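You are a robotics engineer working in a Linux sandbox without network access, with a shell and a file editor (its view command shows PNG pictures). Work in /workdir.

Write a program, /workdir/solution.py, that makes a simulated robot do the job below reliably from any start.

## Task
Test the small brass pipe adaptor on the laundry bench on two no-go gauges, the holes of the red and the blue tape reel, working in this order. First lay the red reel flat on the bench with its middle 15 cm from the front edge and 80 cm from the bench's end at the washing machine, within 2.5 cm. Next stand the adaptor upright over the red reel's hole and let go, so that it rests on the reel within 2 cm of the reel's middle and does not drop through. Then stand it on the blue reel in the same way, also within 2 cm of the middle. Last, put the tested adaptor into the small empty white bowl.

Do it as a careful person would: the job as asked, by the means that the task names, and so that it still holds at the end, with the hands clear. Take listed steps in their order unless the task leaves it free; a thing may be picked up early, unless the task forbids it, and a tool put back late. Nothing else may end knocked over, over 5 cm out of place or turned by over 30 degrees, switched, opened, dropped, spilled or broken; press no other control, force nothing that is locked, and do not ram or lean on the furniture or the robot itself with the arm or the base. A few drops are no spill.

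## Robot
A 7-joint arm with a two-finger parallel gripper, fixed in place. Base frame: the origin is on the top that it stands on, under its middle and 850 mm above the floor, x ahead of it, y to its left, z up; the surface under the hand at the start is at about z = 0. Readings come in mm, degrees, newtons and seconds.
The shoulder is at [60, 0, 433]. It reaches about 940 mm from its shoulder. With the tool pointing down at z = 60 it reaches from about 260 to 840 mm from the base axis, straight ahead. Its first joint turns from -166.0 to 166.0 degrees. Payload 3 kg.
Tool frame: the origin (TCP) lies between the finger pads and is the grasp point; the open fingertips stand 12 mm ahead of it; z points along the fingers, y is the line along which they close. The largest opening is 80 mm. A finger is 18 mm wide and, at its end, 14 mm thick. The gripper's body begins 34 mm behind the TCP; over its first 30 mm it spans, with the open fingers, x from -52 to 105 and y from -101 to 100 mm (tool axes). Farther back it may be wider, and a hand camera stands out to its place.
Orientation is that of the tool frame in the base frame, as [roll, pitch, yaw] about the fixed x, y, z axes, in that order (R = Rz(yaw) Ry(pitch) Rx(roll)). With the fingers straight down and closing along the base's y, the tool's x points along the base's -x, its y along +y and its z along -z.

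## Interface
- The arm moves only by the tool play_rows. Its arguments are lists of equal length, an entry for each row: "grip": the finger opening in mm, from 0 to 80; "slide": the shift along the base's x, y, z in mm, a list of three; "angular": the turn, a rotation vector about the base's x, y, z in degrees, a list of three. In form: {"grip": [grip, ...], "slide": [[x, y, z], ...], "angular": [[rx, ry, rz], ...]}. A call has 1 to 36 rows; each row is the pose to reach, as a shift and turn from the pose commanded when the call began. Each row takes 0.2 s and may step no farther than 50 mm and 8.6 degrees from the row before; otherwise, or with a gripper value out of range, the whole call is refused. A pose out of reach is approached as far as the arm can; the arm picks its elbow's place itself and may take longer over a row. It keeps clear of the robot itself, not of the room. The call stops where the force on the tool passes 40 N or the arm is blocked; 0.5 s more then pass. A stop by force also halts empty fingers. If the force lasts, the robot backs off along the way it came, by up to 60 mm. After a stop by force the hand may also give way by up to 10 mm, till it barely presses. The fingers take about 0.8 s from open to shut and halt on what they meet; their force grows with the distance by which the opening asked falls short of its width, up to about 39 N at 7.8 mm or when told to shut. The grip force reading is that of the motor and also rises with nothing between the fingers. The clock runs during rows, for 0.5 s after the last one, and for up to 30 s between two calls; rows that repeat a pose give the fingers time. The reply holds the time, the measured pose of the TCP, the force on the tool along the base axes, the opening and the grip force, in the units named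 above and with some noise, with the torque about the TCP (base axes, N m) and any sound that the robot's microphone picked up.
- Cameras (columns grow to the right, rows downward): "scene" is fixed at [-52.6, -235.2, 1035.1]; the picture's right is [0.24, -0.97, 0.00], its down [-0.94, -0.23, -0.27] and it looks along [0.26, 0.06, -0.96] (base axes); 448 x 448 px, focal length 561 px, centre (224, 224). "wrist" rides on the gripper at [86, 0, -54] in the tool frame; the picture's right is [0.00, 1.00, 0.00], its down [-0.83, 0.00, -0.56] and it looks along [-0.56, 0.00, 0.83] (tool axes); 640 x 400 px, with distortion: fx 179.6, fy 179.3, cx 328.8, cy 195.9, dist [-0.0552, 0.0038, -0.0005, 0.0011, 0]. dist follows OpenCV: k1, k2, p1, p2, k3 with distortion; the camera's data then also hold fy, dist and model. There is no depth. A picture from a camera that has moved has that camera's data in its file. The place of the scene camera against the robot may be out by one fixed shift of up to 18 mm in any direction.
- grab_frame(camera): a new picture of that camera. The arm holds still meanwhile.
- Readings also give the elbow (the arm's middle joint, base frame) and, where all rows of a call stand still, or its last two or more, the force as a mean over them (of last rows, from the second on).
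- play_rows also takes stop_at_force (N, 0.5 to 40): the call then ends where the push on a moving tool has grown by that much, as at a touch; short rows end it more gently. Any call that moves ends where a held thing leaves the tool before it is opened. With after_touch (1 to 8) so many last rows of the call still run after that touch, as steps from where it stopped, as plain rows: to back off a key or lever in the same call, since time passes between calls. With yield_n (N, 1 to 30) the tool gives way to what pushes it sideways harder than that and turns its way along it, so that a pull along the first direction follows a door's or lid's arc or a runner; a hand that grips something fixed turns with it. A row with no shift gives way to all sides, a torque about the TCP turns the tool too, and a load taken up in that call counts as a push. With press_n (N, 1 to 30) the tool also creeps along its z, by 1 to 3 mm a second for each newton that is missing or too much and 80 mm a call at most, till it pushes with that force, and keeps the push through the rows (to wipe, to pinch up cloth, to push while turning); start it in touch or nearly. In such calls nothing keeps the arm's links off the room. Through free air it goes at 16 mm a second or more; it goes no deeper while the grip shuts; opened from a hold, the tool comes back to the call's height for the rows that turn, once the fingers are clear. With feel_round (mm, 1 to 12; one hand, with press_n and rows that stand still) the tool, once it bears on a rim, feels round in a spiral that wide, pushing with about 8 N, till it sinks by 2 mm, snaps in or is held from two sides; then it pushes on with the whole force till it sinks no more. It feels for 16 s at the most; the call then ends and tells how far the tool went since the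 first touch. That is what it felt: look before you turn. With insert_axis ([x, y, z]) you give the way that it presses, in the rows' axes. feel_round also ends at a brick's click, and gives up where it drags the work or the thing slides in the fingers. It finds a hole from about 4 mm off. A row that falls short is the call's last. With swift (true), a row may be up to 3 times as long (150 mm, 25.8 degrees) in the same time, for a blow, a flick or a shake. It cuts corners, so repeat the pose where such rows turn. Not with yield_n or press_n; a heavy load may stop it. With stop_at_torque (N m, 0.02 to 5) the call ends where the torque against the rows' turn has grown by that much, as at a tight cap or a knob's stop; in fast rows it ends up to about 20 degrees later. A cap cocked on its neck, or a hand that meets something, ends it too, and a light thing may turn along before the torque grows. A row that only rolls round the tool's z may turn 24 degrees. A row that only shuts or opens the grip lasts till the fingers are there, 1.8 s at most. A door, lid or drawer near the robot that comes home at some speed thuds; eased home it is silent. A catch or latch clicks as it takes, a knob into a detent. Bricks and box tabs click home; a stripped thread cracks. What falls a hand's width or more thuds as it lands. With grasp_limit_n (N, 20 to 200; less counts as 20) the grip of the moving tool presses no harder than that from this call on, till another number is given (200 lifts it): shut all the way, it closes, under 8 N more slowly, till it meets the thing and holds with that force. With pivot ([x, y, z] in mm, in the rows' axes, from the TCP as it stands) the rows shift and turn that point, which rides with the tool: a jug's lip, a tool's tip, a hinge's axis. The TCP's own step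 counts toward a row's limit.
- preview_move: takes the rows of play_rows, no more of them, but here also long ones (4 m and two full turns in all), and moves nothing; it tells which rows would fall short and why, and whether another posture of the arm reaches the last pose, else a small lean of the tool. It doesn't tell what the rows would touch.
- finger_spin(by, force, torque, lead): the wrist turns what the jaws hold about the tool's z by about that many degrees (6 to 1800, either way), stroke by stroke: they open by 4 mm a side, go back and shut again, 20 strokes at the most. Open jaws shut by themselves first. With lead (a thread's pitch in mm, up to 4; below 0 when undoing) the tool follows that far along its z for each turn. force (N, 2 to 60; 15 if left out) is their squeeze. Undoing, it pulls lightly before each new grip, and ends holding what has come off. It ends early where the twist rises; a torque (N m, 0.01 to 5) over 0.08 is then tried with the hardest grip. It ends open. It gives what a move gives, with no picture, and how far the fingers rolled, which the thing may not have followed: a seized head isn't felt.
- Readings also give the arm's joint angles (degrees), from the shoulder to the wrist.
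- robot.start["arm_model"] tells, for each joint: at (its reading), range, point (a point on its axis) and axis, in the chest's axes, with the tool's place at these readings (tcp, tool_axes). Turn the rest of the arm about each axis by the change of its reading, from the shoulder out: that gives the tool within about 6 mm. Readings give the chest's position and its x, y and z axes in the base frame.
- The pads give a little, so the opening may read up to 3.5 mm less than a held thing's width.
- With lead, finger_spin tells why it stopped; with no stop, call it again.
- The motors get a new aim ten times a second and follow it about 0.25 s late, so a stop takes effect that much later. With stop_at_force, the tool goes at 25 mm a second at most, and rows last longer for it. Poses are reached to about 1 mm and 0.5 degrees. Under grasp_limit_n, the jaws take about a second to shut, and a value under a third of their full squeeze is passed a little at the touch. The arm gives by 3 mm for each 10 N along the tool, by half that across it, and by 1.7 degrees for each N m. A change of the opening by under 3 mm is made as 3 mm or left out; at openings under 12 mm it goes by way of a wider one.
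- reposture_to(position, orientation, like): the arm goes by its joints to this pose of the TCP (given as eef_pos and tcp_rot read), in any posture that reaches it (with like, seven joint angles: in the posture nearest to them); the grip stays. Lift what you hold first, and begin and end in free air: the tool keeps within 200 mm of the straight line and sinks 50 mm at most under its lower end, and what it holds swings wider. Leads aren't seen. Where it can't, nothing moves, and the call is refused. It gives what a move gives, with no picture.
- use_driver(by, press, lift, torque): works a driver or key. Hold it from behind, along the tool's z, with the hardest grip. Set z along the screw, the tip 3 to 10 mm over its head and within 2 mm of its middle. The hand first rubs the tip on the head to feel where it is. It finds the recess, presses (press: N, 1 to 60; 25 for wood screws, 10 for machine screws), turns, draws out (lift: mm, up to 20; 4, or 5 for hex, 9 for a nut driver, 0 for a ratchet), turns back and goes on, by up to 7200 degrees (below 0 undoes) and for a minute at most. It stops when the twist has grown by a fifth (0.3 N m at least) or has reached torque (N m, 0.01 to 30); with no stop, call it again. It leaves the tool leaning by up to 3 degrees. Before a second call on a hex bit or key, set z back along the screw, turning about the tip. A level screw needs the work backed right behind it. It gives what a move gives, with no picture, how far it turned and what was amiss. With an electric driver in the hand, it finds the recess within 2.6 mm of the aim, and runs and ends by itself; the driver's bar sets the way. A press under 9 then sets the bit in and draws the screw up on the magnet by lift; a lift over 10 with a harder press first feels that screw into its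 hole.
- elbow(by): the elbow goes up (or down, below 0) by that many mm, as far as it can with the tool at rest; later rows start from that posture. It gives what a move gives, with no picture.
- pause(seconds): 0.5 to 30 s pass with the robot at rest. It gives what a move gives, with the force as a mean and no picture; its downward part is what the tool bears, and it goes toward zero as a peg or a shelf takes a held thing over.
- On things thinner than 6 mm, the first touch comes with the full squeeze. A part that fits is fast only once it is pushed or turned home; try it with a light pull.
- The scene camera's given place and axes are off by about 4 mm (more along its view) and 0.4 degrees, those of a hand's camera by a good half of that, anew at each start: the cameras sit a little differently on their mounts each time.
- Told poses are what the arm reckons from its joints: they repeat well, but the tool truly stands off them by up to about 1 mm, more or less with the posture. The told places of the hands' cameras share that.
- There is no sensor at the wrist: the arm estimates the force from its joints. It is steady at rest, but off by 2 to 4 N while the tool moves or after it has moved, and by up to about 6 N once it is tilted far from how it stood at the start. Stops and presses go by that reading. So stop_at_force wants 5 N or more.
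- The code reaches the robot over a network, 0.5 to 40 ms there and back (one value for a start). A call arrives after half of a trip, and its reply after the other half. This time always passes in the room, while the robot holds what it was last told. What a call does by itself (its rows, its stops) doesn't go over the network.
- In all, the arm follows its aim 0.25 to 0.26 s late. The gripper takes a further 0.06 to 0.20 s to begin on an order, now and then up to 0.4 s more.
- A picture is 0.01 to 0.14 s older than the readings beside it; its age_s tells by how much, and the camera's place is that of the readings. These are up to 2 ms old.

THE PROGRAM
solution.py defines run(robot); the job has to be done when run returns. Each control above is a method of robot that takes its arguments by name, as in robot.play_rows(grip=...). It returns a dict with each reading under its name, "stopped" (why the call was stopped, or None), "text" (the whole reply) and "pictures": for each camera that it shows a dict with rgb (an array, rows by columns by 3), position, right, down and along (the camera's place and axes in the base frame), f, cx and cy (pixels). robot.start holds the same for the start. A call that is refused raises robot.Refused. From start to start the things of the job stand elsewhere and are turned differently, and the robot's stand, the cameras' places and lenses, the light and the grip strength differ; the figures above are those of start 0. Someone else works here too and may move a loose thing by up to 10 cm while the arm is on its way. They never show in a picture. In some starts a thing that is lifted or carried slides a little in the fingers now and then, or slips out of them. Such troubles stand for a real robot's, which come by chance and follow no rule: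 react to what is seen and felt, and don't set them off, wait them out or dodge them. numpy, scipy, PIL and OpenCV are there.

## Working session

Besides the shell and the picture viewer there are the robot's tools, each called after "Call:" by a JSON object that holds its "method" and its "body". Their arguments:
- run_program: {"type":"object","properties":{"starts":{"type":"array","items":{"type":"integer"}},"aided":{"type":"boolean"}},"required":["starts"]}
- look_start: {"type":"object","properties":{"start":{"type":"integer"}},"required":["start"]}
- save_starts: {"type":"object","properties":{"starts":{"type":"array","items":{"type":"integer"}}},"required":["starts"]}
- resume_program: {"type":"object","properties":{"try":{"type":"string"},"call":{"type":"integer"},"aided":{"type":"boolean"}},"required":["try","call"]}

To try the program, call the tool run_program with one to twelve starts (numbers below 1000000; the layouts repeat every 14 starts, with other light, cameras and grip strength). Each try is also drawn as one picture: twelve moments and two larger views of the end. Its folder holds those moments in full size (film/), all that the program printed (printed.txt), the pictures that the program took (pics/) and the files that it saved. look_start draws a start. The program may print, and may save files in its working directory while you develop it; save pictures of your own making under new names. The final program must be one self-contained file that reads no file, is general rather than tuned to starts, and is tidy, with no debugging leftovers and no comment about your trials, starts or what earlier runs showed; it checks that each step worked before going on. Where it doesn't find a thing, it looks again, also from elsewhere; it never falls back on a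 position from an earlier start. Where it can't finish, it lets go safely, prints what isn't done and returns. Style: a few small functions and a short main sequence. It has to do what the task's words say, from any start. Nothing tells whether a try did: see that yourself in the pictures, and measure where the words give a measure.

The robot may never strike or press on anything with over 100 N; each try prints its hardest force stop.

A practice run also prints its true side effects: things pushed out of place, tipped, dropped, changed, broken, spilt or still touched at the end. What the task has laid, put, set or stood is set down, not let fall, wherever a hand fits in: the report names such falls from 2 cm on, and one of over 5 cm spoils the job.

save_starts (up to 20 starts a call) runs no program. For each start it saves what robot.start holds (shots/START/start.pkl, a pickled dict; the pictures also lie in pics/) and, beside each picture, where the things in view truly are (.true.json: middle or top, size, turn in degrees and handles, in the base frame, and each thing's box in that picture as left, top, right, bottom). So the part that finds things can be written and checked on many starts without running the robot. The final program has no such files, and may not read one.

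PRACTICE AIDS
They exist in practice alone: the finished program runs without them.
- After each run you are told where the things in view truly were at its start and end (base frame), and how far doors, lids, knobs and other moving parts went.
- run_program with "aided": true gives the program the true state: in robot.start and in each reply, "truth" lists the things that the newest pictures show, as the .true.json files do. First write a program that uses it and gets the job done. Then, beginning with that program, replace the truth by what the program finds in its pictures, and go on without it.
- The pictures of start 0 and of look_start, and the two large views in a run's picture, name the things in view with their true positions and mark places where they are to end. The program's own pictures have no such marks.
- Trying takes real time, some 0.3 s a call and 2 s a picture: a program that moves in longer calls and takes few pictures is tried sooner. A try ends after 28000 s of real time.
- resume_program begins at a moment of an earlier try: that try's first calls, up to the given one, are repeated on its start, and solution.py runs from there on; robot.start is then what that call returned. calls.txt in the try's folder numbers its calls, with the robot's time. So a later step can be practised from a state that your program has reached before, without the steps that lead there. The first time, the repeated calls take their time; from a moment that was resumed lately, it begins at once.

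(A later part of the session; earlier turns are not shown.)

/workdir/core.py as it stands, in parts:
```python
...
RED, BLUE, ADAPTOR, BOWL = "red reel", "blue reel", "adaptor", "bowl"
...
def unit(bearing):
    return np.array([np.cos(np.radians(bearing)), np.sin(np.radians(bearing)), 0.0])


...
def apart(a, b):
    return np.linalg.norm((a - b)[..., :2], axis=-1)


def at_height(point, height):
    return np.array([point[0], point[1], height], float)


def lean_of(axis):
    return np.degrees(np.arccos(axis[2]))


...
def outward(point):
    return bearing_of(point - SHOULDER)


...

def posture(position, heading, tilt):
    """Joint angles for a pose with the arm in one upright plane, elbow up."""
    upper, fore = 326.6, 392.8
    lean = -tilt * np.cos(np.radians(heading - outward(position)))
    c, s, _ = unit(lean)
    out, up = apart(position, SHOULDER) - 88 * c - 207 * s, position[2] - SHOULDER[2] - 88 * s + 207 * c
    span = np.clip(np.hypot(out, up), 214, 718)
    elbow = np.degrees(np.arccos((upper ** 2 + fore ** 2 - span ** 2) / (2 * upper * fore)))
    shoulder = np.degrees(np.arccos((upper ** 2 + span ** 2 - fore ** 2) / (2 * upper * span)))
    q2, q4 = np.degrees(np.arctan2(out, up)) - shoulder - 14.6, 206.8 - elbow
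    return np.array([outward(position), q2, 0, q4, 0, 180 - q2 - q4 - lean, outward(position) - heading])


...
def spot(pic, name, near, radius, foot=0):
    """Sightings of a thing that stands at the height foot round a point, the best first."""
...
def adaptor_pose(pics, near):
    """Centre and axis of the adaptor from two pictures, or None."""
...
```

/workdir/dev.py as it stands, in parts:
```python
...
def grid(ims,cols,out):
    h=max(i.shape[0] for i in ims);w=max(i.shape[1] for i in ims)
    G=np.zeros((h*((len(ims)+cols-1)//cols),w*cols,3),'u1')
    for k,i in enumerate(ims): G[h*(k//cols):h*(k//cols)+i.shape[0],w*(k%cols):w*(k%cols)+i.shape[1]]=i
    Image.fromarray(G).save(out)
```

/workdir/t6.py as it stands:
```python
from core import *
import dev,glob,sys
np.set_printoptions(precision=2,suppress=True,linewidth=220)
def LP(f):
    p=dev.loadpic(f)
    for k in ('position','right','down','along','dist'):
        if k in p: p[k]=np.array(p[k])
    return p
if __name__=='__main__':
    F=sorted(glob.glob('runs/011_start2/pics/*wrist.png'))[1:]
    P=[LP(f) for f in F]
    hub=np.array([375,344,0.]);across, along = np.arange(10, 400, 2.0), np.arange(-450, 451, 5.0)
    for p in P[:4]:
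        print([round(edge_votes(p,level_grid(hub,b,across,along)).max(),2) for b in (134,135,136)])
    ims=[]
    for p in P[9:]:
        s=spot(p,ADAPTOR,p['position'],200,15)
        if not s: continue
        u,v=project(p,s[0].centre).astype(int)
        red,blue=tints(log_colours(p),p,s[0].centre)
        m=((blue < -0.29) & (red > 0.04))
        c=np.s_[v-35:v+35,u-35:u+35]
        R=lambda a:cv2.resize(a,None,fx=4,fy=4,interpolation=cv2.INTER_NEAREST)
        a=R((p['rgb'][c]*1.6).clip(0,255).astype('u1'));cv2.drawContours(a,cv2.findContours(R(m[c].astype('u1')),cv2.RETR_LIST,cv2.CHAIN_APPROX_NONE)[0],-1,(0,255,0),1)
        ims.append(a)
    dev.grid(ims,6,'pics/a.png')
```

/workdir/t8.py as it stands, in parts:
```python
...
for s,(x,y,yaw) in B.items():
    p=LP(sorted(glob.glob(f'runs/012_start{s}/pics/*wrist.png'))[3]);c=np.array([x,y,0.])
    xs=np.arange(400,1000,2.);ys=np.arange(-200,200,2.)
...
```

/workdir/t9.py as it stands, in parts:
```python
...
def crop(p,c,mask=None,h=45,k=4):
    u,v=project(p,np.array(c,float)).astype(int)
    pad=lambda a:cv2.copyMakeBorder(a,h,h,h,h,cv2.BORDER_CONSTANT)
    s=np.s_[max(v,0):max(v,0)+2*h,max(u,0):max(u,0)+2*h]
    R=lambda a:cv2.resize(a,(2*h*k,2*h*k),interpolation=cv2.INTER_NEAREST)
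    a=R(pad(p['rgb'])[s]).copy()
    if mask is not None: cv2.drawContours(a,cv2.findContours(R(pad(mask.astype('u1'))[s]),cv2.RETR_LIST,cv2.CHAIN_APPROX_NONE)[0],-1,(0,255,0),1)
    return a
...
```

View /workdir/runs/024_start140/film.png

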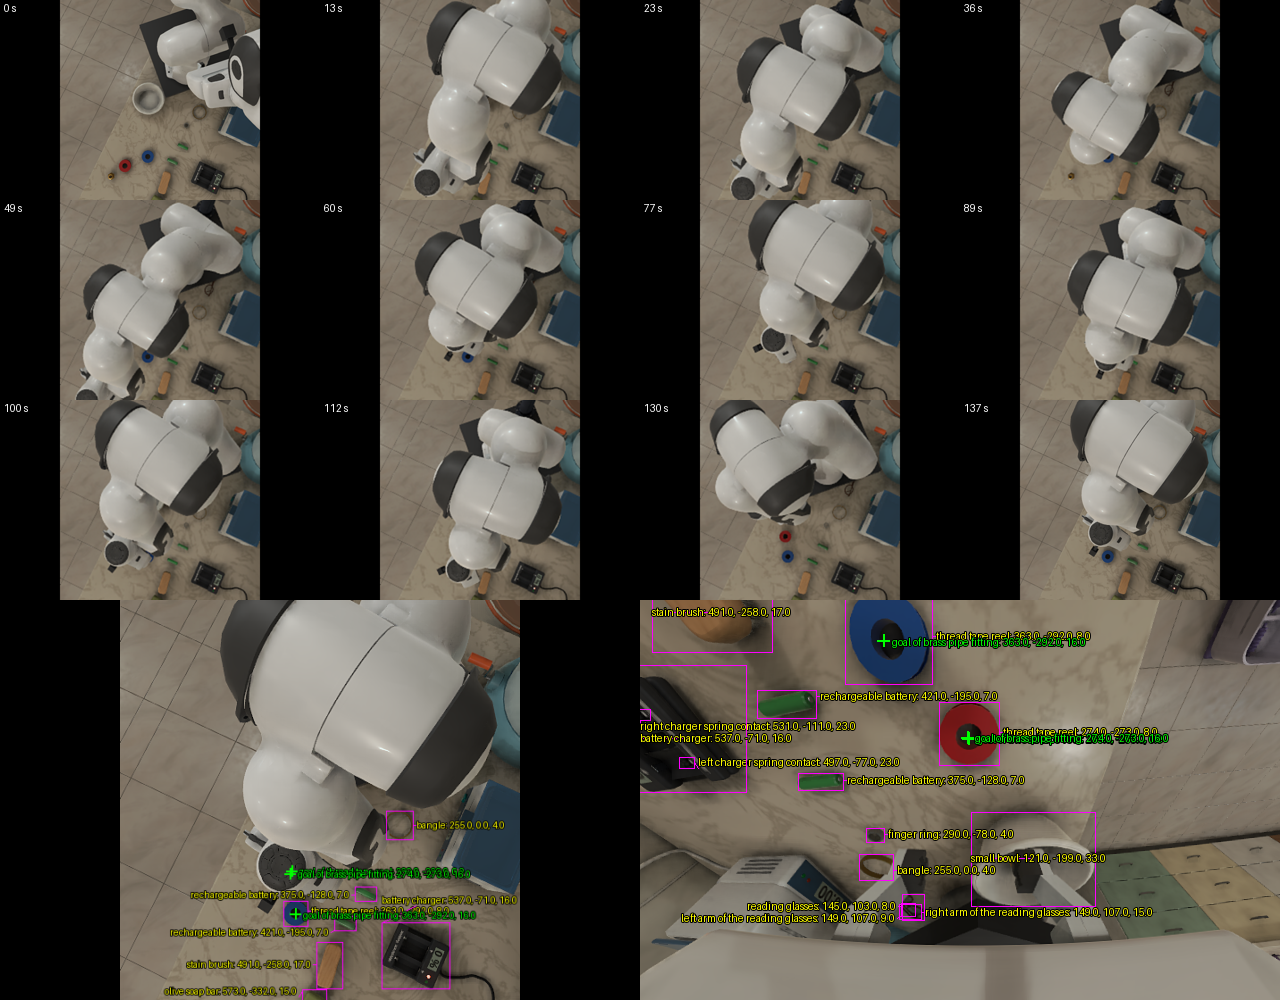

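```bash
cd /workdir; ls runs/024_start140 runs/024_start140/pics | tr '\n' ' ' | cut -c1-1200; cat > verify.py <<'E'
"""contact sheet: for each run the last picture with the adaptor free on red / on blue / in the bowl"""
from t9 import *
rows=[]
for run in sys.argv[1:]:
    F=[f for f in sorted(glob.glob(run+'/pics/*wrist.png'))][1:]
    P=[LP(f) for f in F]
    tiles={}
    for i in range(len(P)-1):
        a,b=P[i],P[i+1]
        if not all(150<p['position'][2]<230 for p in (a,b)) or not 100<apart(a['position'],b['position'])<200: continue
        near=(a['position']+b['position'])/2
        pose=adaptor_pose([a,b],at_height(near+70*unit(outward(near)),0))
        if pose is None: continue
        for reel in (RED,BLUE):
            s=spot(b,reel,pose[0],30)
            if s and reel not in tiles:
                tiles[reel]=crop(b,pose[0]-[0,0,10],h=40,k=2); print(run[5:],reel,'off %.0f lean %.0f z %.0f'%(apart(pose[0],s[0].centre),lean_of(pose[1]),pose[0][2]),end='; ')
    for p in P[::-1][:4]:
        s=spot(p,BOWL,p['position']+60*unit(outward(p['position'])),120)
        if s and spot(p,ADAPTOR,s[0].centre,52,7) and p['position'][2]>140:
            tiles[BOWL]=cv2.resize(crop(p,s[0].centre-[0,0,30],h=130,k=1),(160,160)); break
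    print()
    for k in (RED,BLUE,BOWL):
        t=np.ascontiguousarray((tiles.get(k,np.zeros((160,160,3),'u1'))*1.3).clip(0,255).astype('u1')); cv2.putText(t,run.split('start')[1],(3,14),0,.5,(255,255,0),1); rows.append(t)
dev.grid(rows,9,'pics/verify.png')
E
echo; python3 verify.py runs/024_*
```

```text
runs/024_start140: calls.txt film film.png pics printed.txt solution.py  runs/024_start140/pics: 000_scene.json 000_scene.png 000_wrist.json 000_wrist.png 002_wrist.json 002_wrist.png 004_wrist.json 004_wrist.png 007_wrist.json 007_wrist.png 011_wrist.json 011_wrist.png 013_wrist.json 013_wrist.png 017_wrist.json 017_wrist.png 019_wrist.json 019_wrist.png 024_wrist.json 024_wrist.png 036_wrist.json 036_wrist.png 039_wrist.json 039_wrist.png 041_wrist.json 041_wrist.png 046_wrist.json 046_wrist.png 053_wrist.json 053_wrist.png 055_wrist.json 055_wrist.png 065_wrist.json 065_wrist.png 068_wrist.json 068_wrist.png 070_wrist.json 070_wrist.png 072_wrist.json 072_wrist.png 077_wrist.json 077_wrist.png 083_wrist.json 083_wrist.png 087_wrist.json 087_wrist.png 097_wrist.json 097_wrist.png 099_wrist.json 099_wrist.png 101_wrist.json 101_wrist.png 104_wrist.json 104_wrist.png 106_wrist.json 106_wrist.png 111_wrist.json 111_wrist.png 118_wrist.json 118_wrist.png 121_wrist.json 121_wrist.png 130_wrist.json 130_wrist.png 133_wrist.json 133_wrist.png 

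024_start140 red reel off 10 lean 2 z 32; 024_start140 blue reel off 8 lean 3 z 33; 
024_start141 red reel off 10 lean 2 z 31; 024_start141 blue reel off 10 lean 1 z 31; 
024_start142 red reel off 8 lean 2 z 30; 024_start142 blue reel off 9 lean 3 z 32; 
024_start143 red reel off 10 lean 2 z 29; 024_start143 blue reel off 10 lean 9 z 32; 
024_start144 red reel off 9 lean 3 z 28; 024_start144 blue reel off 10 lean 1 z 29; 
024_start145 red reel off 7 lean 2 z 31; 024_start145 blue reel off 8 lean 2 z 32; 
024_start146 red reel off 8 lean 4 z 32; 024_start146 blue reel off 8 lean 2 z 34; 
```

View /workdir/pics/verify.png

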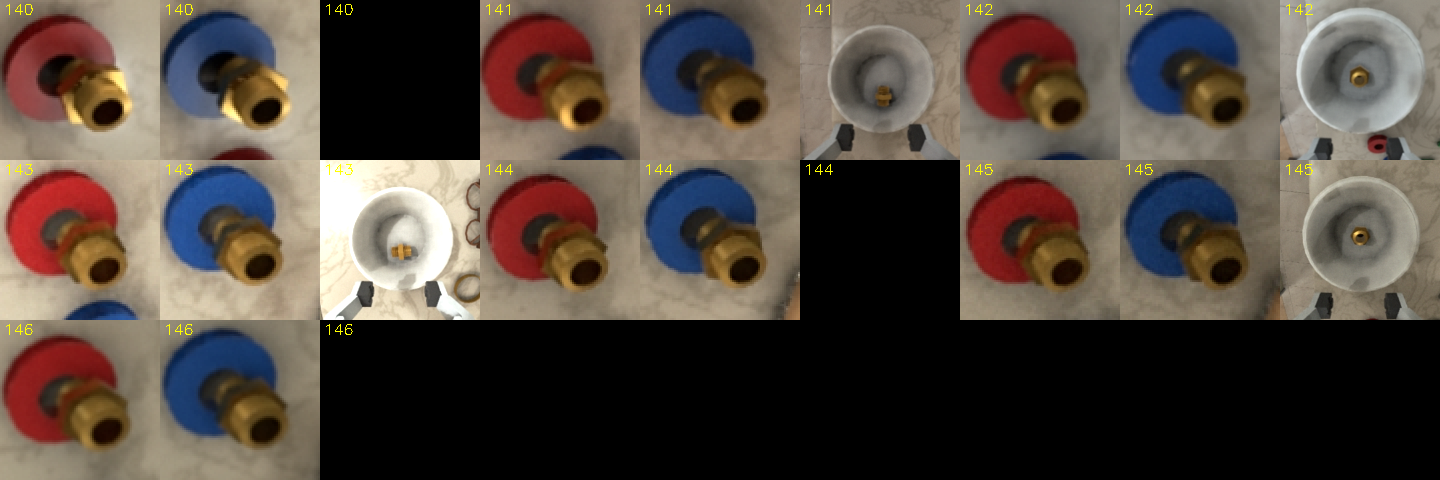

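```bash
cd /workdir; python3 - <<'E'
s=open('verify.py').read()
a=s.index("    for p in P[::-1][:4]:"); b=s.index("    print()")
s=s[:a]+"    tiles[BOWL]=cv2.resize(P[-2]['rgb'][10:330,170:490],(160,160),interpolation=cv2.INTER_AREA)\n"+s[b:]
open('verify.py','w').write(s)
E
python3 verify.py runs/024_start140 runs/024_start144 runs/024_start146 >/dev/null
```

```text
(no output)
```

View /workdir/pics/verify.png

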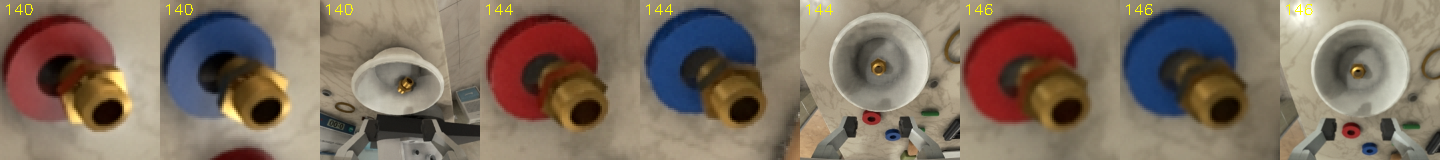

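Call:
{"method": "run_program", "body": {"starts": [147,148,149,150,151,152,153]}}

```text
start 147: the program ran to its end; ended at 139 s after 111 calls; force stops 0; side effects: none; picture: runs/025_start147/film.png
truly, at the start (base frame, mm): thread tape reel middle [330.0, 327.0, 8.0], turned 142.0 degrees; laundry bench top [576.0, 265.0, 0.0], turned -135.0 degrees; brass pipe fitting middle [365.0, 513.0, 17.0], turned 90.0 degrees; thread tape reel middle [438.0, 328.0, 8.0], turned 128.0 degrees; small bowl middle [575.0, 606.0, 33.0], turned -143.0 degrees
truly, at the end (base frame, mm): thread tape reel middle [431.0, 439.0, 8.0], turned 152.0 degrees; laundry bench top [576.0, 265.0, 0.0], turned -135.0 degrees; brass pipe fitting middle [574.0, 605.0, 21.0], turned 172.0 degrees; thread tape reel middle [438.0, 327.0, 8.0], turned 128.0 degrees; small bowl middle [575.0, 606.0, 33.0], turned -143.0 degrees; rechargeable battery middle [512.0, 286.0, 7.0], turned -135.0 degrees; rechargeable battery middle [579.0, 332.0, 7.0], turned -135.0 degrees; stain brush middle [449.0, 216.0, 17.0], turned -127.0 degrees; finger ring middle [629.0, 417.0, 4.0], turned -135.0 degrees; olive soap bar middle [375.0, 134.0, 15.0], turned -141.0 degrees; left charger spring contact middle [630.0, 210.0, 23.0], slid to -0.0 (shut 0.0, open 4.0); right charger spring contact middle [596.0, 176.0, 23.0], slid to -0.0 (shut 0.0, open 4.0); bangle middle [707.0, 453.0, 4.0], turned -135.0 degrees; battery charger middle [636.0, 170.0, 16.0], turned -135.0 degrees; dosing cup middle [304.0, 35.0, 49.0], turned -135.0 degrees; reading glasses middle [810.0, 562.0, 8.0], turned -131.0 degrees
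truly, parts that move: dosing scale tare button slides from 0 (shut) to 2 (open) mm: -0 at the start, -0 to -0 on the way, -0 at the end; right charger spring contact slides from 0 (shut) to 4 (open) mm: -0 at the start, -0 to -0 on the way, -0 at the end; right arm of the reading glasses turns from 0 (shut) to 92 (open) degrees: -0 at the start, -0 to -0 on the way, -0 at the end; left arm of the reading glasses turns from 0 (shut) to 92 (open) degrees: -0 at the start, -0 to -0 on the way, -0 at the end; left charger spring contact slides from 0 (shut) to 4 (open) mm: -0 at the start, -0 to -0 on the way, -0 at the end; top mending drawer slides from 0 (shut) to 430 (open) mm: 0 at the start, 0 to 0 on the way, 0 at the end
Done: measure out the red reel's place
Done: lay the red reel there
Done: stand the adaptor on the red reel
Done: stand the adaptor on the blue reel
Done: put the adaptor into the bowl
Done: see that the red reel is still at its place

start 148: the program ran to its end; ended at 144 s after 112 calls; force stops 0; side effects: none; picture: runs/025_start148/film.png
truly, at the start (base frame, mm): thread tape reel middle [29.0, -646.0, 8.0], turned 80.0 degrees; laundry bench top [220.0, -505.0, 0.0], turned -90.0 degrees; brass pipe fitting middle [-8.0, -562.0, 17.0], turned 33.0 degrees; thread tape reel middle [63.0, -569.0, 8.0], turned -89.0 degrees; small bowl middle [24.0, -342.0, 33.0], turned 9.0 degrees; rechargeable battery middle [175.0, -456.0, 7.0], turned -90.0 degrees; ultrasonic bath lid middle [357.0, -230.0, 136.0], turned to -0.0 degrees (shut 0.0, open 105.0); finger ring middle [150.0, -360.0, 4.0], turned -90.0 degrees; rechargeable battery middle [160.0, -536.0, 7.0], turned -90.0 degrees; battery charger middle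 [330.0, -530.0, 16.0], turned -90.0 degrees; bangle middle [180.0, -280.0, 4.0], turned -90.0 degrees; stain brush middle [165.0, -630.0, 17.0], turned -82.0 degrees; ultrasonic bath middle [360.0, -230.0, 66.0], turned -90.0 degrees; ultrasonic bath plug middle [578.0, -350.0, 210.0], turned -90.0 degrees; ultrasonic start button middle [286.0, -164.0, 33.0], slid to -0.0 (shut 0.0, open 3.0); battery charger plug middle [578.0, -590.0, 210.0], turned -90.0 degrees
truly, at the end (base frame, mm): thread tape reel middle [-1.0, -473.0, 8.0], turned 85.0 degrees; laundry bench top [220.0, -505.0, 0.0], turned -90.0 degrees; brass pipe fitting middle [23.0, -341.0, 21.0], turned 166.0 degrees; thread tape reel middle [63.0, -569.0, 8.0], turned -89.0 degrees; small bowl middle [24.0, -342.0, 33.0], turned 9.0 degrees; finger ring middle [150.0, -360.0, 4.0], turned -90.0 degrees; rechargeable battery middle [175.0, -456.0, 7.0], turned -90.0 degrees; rechargeable battery middle [160.0, -536.0, 7.0], turned -90.0 degrees; bangle middle [180.0, -280.0, 4.0], turned -90.0 degrees; stain brush middle [165.0, -630.0, 17.0], turned -82.0 degrees; left charger spring contact middle [297.0, -506.0, 23.0], slid to -0.0 (shut 0.0, open 4.0); right charger spring contact middle [297.0, -554.0, 23.0], slid to -0.0 (shut 0.0, open 4.0); battery charger middle [330.0, -530.0, 16.0], turned -90.0 degrees; olive soap bar middle [170.0, -740.0, 15.0], turned -96.0 degrees; right arm of the reading glasses middle [181.0, -129.0, 15.0], turned to -0.0 degrees (shut 0.0, open 92.0); reading glasses middle [175.0, -130.0, 8.0], turned -86.0 degrees
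truly, parts that move: ultrasonic bath lid turns from 0 (shut) to 105 (open) degrees: -0 at the start, -0 to -0 on the way, -0 at the end; ultrasonic start button slides from 0 (shut) to 3 (open) mm: -0 at the start, -0 to -0 on the way, -0 at the end; right charger spring contact slides from 0 (shut) to 4 (open) mm: -0 at the start, -0 to -0 on the way, -0 at the end; left charger spring contact slides from 0 (shut) to 4 (open) mm: -0 at the start, -0 to -0 on the way, -0 at the end; dosing scale tare button slides from 0 (shut) to 2 (open) mm: -0 at the start, -0 to -0 on the way, -0 at the end; right arm of the reading glasses turns from 0 (shut) to 92 (open) degrees: -0 at the start, -0 to -0 on the way, -0 at the end; left arm of the reading glasses turns from 0 (shut) to 92 (open) degrees: -0 at the start, -0 to -0 on the way, -0 at the end
Done: measure out the red reel's place
Done: lay the red reel there
Done: stand the adaptor on the red reel
Done: stand the adaptor on the blue reel
Done: put the adaptor into the bowl
Done: see that the red reel is still at its place

start 149: the program ran to its end; ended at 145 s after 113 calls; force stops 0; side effects: none; picture: runs/025_start149/film.png
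truly, at the start (base frame, mm): thread tape reel middle [373.0, 407.0, 8.0], turned -139.0 degrees; laundry bench top [612.0, 301.0, 0.0], turned -135.0 degrees; brass pipe fitting middle [561.0, 419.0, 17.0], turned 155.0 degrees; thread tape reel middle [467.0, 382.0, 8.0], turned -135.0 degrees; small bowl middle [684.0, 630.0, 33.0], turned 95.0 degrees; olive soap bar middle [410.0, 170.0, 15.0], turned -141.0 degrees; stain brush middle [484.0, 251.0, 17.0], turned -127.0 degrees; dosing cup middle [339.0, 71.0, 49.0], turned -135.0 degrees
truly, at the end (base frame, mm): thread tape reel middle [472.0, 477.0, 8.0], turned -111.0 degrees; laundry bench top [612.0, 301.0, 0.0], turned -135.0 degrees; brass pipe fitting middle [658.0, 615.0, 17.0], turned -47.0 degrees; thread tape reel middle [467.0, 380.0, 8.0], turned -135.0 degrees; small bowl middle [683.0, 629.0, 33.0], turned 95.0 degrees; rechargeable battery middle [547.0, 322.0, 7.0], turned -135.0 degrees; rechargeable battery middle [615.0, 368.0, 7.0], turned -135.0 degrees; stain brush middle [484.0, 251.0, 17.0], turned -127.0 degrees; finger ring middle [665.0, 453.0, 4.0], turned -135.0 degrees; olive soap bar middle [410.0, 170.0, 15.0], turned -141.0 degrees; left charger spring contact middle [665.0, 246.0, 23.0], slid to -0.0 (shut 0.0, open 4.0); right charger spring contact middle [631.0, 212.0, 23.0], slid to -0.0 (shut 0.0, open 4.0); bangle middle [742.0, 488.0, 4.0], turned -135.0 degrees; battery charger middle [672.0, 205.0, 16.0], turned -135.0 degrees; dosing cup middle [339.0, 71.0, 49.0], turned -135.0 degrees; reading glasses middle [845.0, 598.0, 8.0], turned -131.0 degrees
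truly, parts that move: dosing scale tare button slides from 0 (shut) to 2 (open) mm: -0 at the start, -0 to -0 on the way, -0 at the end; washing liquid dispenser pump slides from 0 (shut) to 13 (open) mm: -0 at the start, -0 to -0 on the way, -0 at the end; right charger spring contact slides from 0 (shut) to 4 (open) mm: -0 at the start, -0 to -0 on the way, -0 at the end; right arm of the reading glasses turns from 0 (shut) to 92 (open) degrees: -0 at the start, -0 to -0 on the way, -0 at the end; left arm of the reading glasses turns from 0 (shut) to 92 (open) degrees: -0 at the start, -0 to -0 on the way, -0 at the end; ultrasonic bath lid turns from 0 (shut) to 105 (open) degrees: -0 at the start, -0 to -0 on the way, -0 at the end; ultrasonic start button slides from 0 (shut) to 3 (open) mm: -0 at the start, -0 to -0 on the way, -0 at the end; left charger spring contact slides from 0 (shut) to 4 (open) mm: -0 at the start, -0 to -0 on the way, -0 at the end
Done: measure out the red reel's place
Done: lay the red reel there
Done: stand the adaptor on the red reel
Done: stand the adaptor on the blue reel
Done: put the adaptor into the bowl
Done: see that the red reel is still at its place

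start 150: the program ran to its end; ended at 144 s after 111 calls; force stops 0; side effects: none; picture: runs/025_start150/film.png
truly, at the start (base frame, mm): thread tape reel middle [312.0, 356.0, 8.0], turned 38.0 degrees; laundry bench top [576.0, 265.0, 0.0], turned -135.0 degrees; brass pipe fitting middle [298.0, 239.0, 17.0], turned 118.0 degrees; thread tape reel middle [431.0, 347.0, 8.0], turned -135.0 degrees; small bowl middle [630.0, 694.0, 33.0], turned -10.0 degrees
truly, at the end (base frame, mm): thread tape reel middle [437.0, 435.0, 8.0], turned 42.0 degrees; laundry bench top [576.0, 265.0, 0.0], turned -135.0 degrees; brass pipe fitting middle [618.0, 677.0, 21.0], turned -175.0 degrees; thread tape reel middle [431.0, 346.0, 8.0], turned -135.0 degrees; small bowl middle [628.0, 691.0, 33.0], turned -10.0 degrees; rechargeable battery middle [512.0, 286.0, 7.0], turned -135.0 degrees; rechargeable battery middle [579.0, 332.0, 7.0], turned -135.0 degrees; stain brush middle [449.0, 216.0, 17.0], turned -127.0 degrees; finger ring middle [629.0, 417.0, 4.0], turned -135.0 degrees; olive soap bar middle [375.0, 134.0, 15.0], turned -141.0 degrees; left charger spring contact middle [630.0, 210.0, 23.0], slid to -0.0 (shut 0.0, open 4.0); right charger spring contact middle [596.0, 176.0, 23.0], slid to -0.0 (shut 0.0, open 4.0); bangle middle [707.0, 453.0, 4.0], turned -135.0 degrees; battery charger middle [636.0, 170.0, 16.0], turned -135.0 degrees; dosing cup middle [304.0, 35.0, 49.0], turned -135.0 degrees; reading glasses middle [810.0, 562.0, 8.0], turned -131.0 degrees
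truly, parts that move: dosing scale tare button slides from 0 (shut) to 2 (open) mm: -0 at the start, -0 to -0 on the way, -0 at the end; washing liquid dispenser pump slides from 0 (shut) to 13 (open) mm: -0 at the start, -0 to -0 on the way, -0 at the end; right charger spring contact slides from 0 (shut) to 4 (open) mm: -0 at the start, -0 to -0 on the way, -0 at the end; right arm of the reading glasses turns from 0 (shut) to 92 (open) degrees: -0 at the start, -0 to -0 on the way, -0 at the end; left arm of the reading glasses turns from 0 (shut) to 92 (open) degrees: -0 at the start, -0 to -0 on the way, -0 at the end; ultrasonic start button slides from 0 (shut) to 3 (open) mm: -0 at the start, -0 to -0 on the way, -0 at the end; ultrasonic bath lid turns from 0 (shut) to 105 (open) degrees: -0 at the start, -0 to -0 on the way, -0 at the end; left charger spring contact slides from 0 (shut) to 4 (open) mm: -0 at the start, -0 to -0 on the way, -0 at the end
Done: measure out the red reel's place
Done: lay the red reel there
Done: stand the adaptor on the red reel
Done: stand the adaptor on the blue reel
Done: put the adaptor into the bowl
Done: see that the red reel is still at its place

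start 151: the program ran to its end; ended at 139 s after 112 calls; force stops 0; side effects: none; picture: runs/025_start151/film.png
truly, at the start (base frame, mm): thread tape reel middle [283.0, 354.0, 8.0], turned -135.0 degrees; laundry bench top [576.0, 265.0, 0.0], turned -135.0 degrees; brass pipe fitting middle [324.0, 413.0, 17.0], turned -73.0 degrees; thread tape reel middle [431.0, 347.0, 8.0], turned -135.0 degrees; small bowl middle [597.0, 604.0, 33.0], turned 173.0 degrees; stain brush middle [449.0, 216.0, 17.0], turned -127.0 degrees; olive soap bar middle [375.0, 134.0, 15.0], turned -141.0 degrees; rechargeable battery middle [512.0, 286.0, 7.0], turned -135.0 degrees; dosing cup middle [304.0, 35.0, 49.0], turned -135.0 degrees; rechargeable battery middle [579.0, 332.0, 7.0], turned -135.0 degrees; battery charger middle [636.0, 170.0, 16.0], turned -135.0 degrees; dosing scale tare button middle [431.0, -56.0, 19.0], slid to -0.0 (shut 0.0, open 2.0); battery charger plug middle [769.0, -48.0, 210.0], turned -135.0 degrees
truly, at the end (base frame, mm): thread tape reel middle [437.0, 435.0, 8.0], turned -144.0 degrees; laundry bench top [576.0, 265.0, 0.0], turned -135.0 degrees; brass pipe fitting middle [592.0, 600.0, 21.0], turned 8.0 degrees; thread tape reel middle [431.0, 347.0, 8.0], turned -135.0 degrees; small bowl middle [597.0, 604.0, 33.0], turned 173.0 degrees; rechargeable battery middle [512.0, 286.0, 7.0], turned -135.0 degrees; rechargeable battery middle [579.0, 332.0, 7.0], turned -135.0 degrees; stain brush middle [449.0, 216.0, 17.0], turned -127.0 degrees; finger ring middle [629.0, 417.0, 4.0], turned -135.0 degrees; olive soap bar middle [375.0, 134.0, 15.0], turned -141.0 degrees; left charger spring contact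 middle [630.0, 210.0, 23.0], slid to -0.0 (shut 0.0, open 4.0); right charger spring contact middle [596.0, 176.0, 23.0], slid to -0.0 (shut 0.0, open 4.0); bangle middle [707.0, 453.0, 4.0], turned -135.0 degrees; top mending drawer middle [502.0, 403.0, -194.0], slid to 0.0 (shut 0.0, open 430.0); battery charger middle [636.0, 170.0, 16.0], turned -135.0 degrees; dosing cup middle [304.0, 35.0, 49.0], turned -135.0 degrees
truly, parts that move: dosing scale tare button slides from 0 (shut) to 2 (open) mm: -0 at the start, -0 to -0 on the way, -0 at the end; right charger spring contact slides from 0 (shut) to 4 (open) mm: -0 at the start, -0 to -0 on the way, -0 at the end; top mending drawer slides from 0 (shut) to 430 (open) mm: 0 at the start, 0 to 0 on the way, 0 at the end; right arm of the reading glasses turns from 0 (shut) to 92 (open) degrees: -0 at the start, -0 to -0 on the way, -0 at the end; left arm of the reading glasses turns from 0 (shut) to 92 (open) degrees: -0 at the start, -0 to -0 on the way, -0 at the end; ultrasonic start button slides from 0 (shut) to 3 (open) mm: -0 at the start, -0 to -0 on the way, -0 at the end; ultrasonic bath lid turns from 0 (shut) to 105 (open) degrees: -0 at the start, -0 to -0 on the way, -0 at the end; left charger spring contact slides from 0 (shut) to 4 (open) mm: -0 at the start, -0 to -0 on the way, -0 at the end
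Done: measure out the red reel's place
Done: lay the red reel there
Done: stand the adaptor on the red reel
Done: stand the adaptor on the blue reel
Done: put the adaptor into the bowl
Done: see that the red reel is still at its place

start 152: the program ran to its end; ended at 142 s after 113 calls; force stops 0; side effects: none; picture: runs/025_start152/film.png
truly, at the start (base frame, mm): thread tape reel middle [304.0, 389.0, 8.0], turned 173.0 degrees; laundry bench top [612.0, 301.0, 0.0], turned -135.0 degrees; brass pipe fitting middle [366.0, 313.0, 17.0], turned -98.0 degrees; thread tape reel middle [442.0, 384.0, 8.0], turned 8.0 degrees; small bowl middle [588.0, 652.0, 33.0], turned 127.0 degrees
truly, at the end (base frame, mm): thread tape reel middle [476.0, 477.0, 8.0], turned -176.0 degrees; laundry bench top [612.0, 301.0, 0.0], turned -135.0 degrees; brass pipe fitting middle [596.0, 673.0, 17.0], turned -13.0 degrees; thread tape reel middle [442.0, 384.0, 8.0], turned 8.0 degrees; small bowl middle [589.0, 652.0, 33.0], turned 127.0 degrees; rechargeable battery middle [547.0, 322.0, 7.0], turned -135.0 degrees; rechargeable battery middle [615.0, 368.0, 7.0], turned -135.0 degrees; stain brush middle [484.0, 251.0, 17.0], turned -127.0 degrees; finger ring middle [665.0, 453.0, 4.0], turned -135.0 degrees; olive soap bar middle [410.0, 170.0, 15.0], turned -141.0 degrees; left charger spring contact middle [665.0, 246.0, 23.0], slid to -0.0 (shut 0.0, open 4.0); right charger spring contact middle [631.0, 212.0, 23.0], slid to -0.0 (shut 0.0, open 4.0); bangle middle [742.0, 488.0, 4.0], turned -135.0 degrees; battery charger middle [672.0, 205.0, 16.0], turned -135.0 degrees; dosing cup middle [339.0, 71.0, 49.0], turned -135.0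 degrees; reading glasses middle [845.0, 598.0, 8.0], turned -131.0 degrees
truly, parts that move: dosing scale tare button slides from 0 (shut) to 2 (open) mm: -0 at the start, -0 to -0 on the way, -0 at the end; washing liquid dispenser pump slides from 0 (shut) to 13 (open) mm: -0 at the start, -0 to -0 on the way, -0 at the end; ultrasonic bath lid turns from 0 (shut) to 105 (open) degrees: -0 at the start, -0 to -0 on the way, -0 at the end; right arm of the reading glasses turns from 0 (shut) to 92 (open) degrees: -0 at the start, -0 to -0 on the way, -0 at the end; left arm of the reading glasses turns from 0 (shut) to 92 (open) degrees: -0 at the start, -0 to -0 on the way, -0 at the end; ultrasonic start button slides from 0 (shut) to 3 (open) mm: -0 at the start, -0 to -0 on the way, -0 at the end; left charger spring contact slides from 0 (shut) to 4 (open) mm: -0 at the start, -0 to -0 on the way, -0 at the end; right charger spring contact slides from 0 (shut) to 4 (open) mm: -0 at the start, -0 to -0 on the way, -0 at the end
Done: measure out the red reel's place
Done: lay the red reel there
Done: stand the adaptor on the red reel
Done: stand the adaptor on the blue reel
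Done: put the adaptor into the bowl
Done: see that the red reel is still at its place

start 153: the program ran to its end; ended at 141 s after 113 calls; force stops 0; side effects: none; picture: runs/025_start153/film.png
truly, at the start (base frame, mm): thread tape reel middle [337.0, 337.0, 8.0], turned -131.0 degrees; laundry bench top [576.0, 265.0, 0.0], turned -135.0 degrees; brass pipe fitting middle [463.0, 605.0, 17.0], turned -158.0 degrees; thread tape reel middle [477.0, 353.0, 8.0], turned 42.0 degrees; small bowl middle [613.0, 578.0, 33.0], turned -84.0 degrees; stain brush middle [449.0, 216.0, 17.0], turned -127.0 degrees; olive soap bar middle [375.0, 134.0, 15.0], turned -141.0 degrees; dosing cup middle [304.0, 35.0, 49.0], turned -135.0 degrees; battery charger plug middle [769.0, -48.0, 210.0], turned -135.0 degrees; washing liquid dispenser pump middle [410.0, -212.0, 202.0], slid to -0.0 (shut 0.0, open 13.0); dosing scale tare button middle [431.0, -56.0, 19.0], slid to -0.0 (shut 0.0, open 2.0); battery charger middle [636.0, 170.0, 16.0], turned -135.0 degrees; rechargeable battery middle [512.0, 286.0, 7.0], turned -135.0 degrees; dosing scale middle [530.0, -78.0, 9.0], turned -135.0 degrees; rechargeable battery middle [579.0, 332.0, 7.0], turned -135.0 degrees; battery charger cord middle [745.0, 12.0, 44.0]
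truly, at the end (base frame, mm): thread tape reel middle [443.0, 441.0, 8.0], turned -112.0 degrees; laundry bench top [576.0, 265.0, 0.0], turned -135.0 degrees; brass pipe fitting middle [616.0, 578.0, 21.0], turned -60.0 degrees; thread tape reel middle [477.0, 353.0, 8.0], turned 42.0 degrees; small bowl middle [613.0, 578.0, 33.0], turned -84.0 degrees; rechargeable battery middle [512.0, 286.0, 7.0], turned -135.0 degrees; rechargeable battery middle [579.0, 332.0, 7.0], turned -135.0 degrees; stain brush middle [449.0, 216.0, 17.0], turned -127.0 degrees; finger ring middle [629.0, 417.0, 4.0], turned -135.0 degrees; olive soap bar middle [375.0, 134.0, 15.0], turned -141.0 degrees; left charger spring contact middle [630.0, 210.0, 23.0], slid to -0.0 (shut 0.0, open 4.0); right charger spring contact middle [596.0, 176.0, 23.0], slid to -0.0 (shut 0.0, open 4.0); bangle middle [707.0, 453.0, 4.0], turned -135.0 degrees; battery charger middle [636.0, 170.0, 16.0], turned -135.0 degrees; dosing cup middle [304.0, 35.0, 49.0], turned -135.0 degrees; reading glasses middle [810.0, 562.0, 8.0], turned -131.0 degrees
truly, parts that move: washing liquid dispenser pump slides from 0 (shut) to 13 (open) mm: -0 at the start, -0 to -0 on the way, -0 at the end; dosing scale tare button slides from 0 (shut) to 2 (open) mm: -0 at the start, -0 to -0 on the way, -0 at the end; right charger spring contact slides from 0 (shut) to 4 (open) mm: -0 at the start, -0 to -0 on the way, -0 at the end; right arm of the reading glasses turns from 0 (shut) to 92 (open) degrees: -0 at the start, -0 to -0 on the way, -0 at the end; left arm of the reading glasses turns from 0 (shut) to 92 (open) degrees: -0 at the start, -0 to -0 on the way, -0 at the end; ultrasonic start button slides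 from 0 (shut) to 3 (open) mm: -0 at the start, -0 to -0 on the way, -0 at the end; ultrasonic bath lid turns from 0 (shut) to 105 (open) degrees: -0 at the start, -0 to -0 on the way, -0 at the end; left charger spring contact slides from 0 (shut) to 4 (open) mm: -0 at the start, -0 to -0 on the way, -0 at the end
Done: measure out the red reel's place
Done: lay the red reel there
Done: stand the adaptor on the red reel
Done: stand the adaptor on the blue reel
Done: put the adaptor into the bowl
Done: see that the red reel is still at its place
```

```bash
cd /workdir; python3 verify.py runs/025_*
```

```text
025_start147 red reel off 11 lean 4 z 31; 025_start147 blue reel off 11 lean 2 z 33; 
025_start148 red reel off 7 lean 1 z 30; 025_start148 blue reel off 7 lean 3 z 32; 
025_start149 red reel off 10 lean 4 z 34; 025_start149 blue reel off 11 lean 2 z 35; 
025_start150 red reel off 11 lean 4 z 29; 025_start150 blue reel off 10 lean 2 z 31; 
025_start151 red reel off 10 lean 4 z 30; 025_start151 blue reel off 10 lean 2 z 31; 
025_start152 red reel off 10 lean 2 z 29; 025_start152 blue reel off 11 lean 2 z 30; 
025_start153 red reel off 9 lean 1 z 33; 025_start153 blue reel off 9 lean 3 z 34; 
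```

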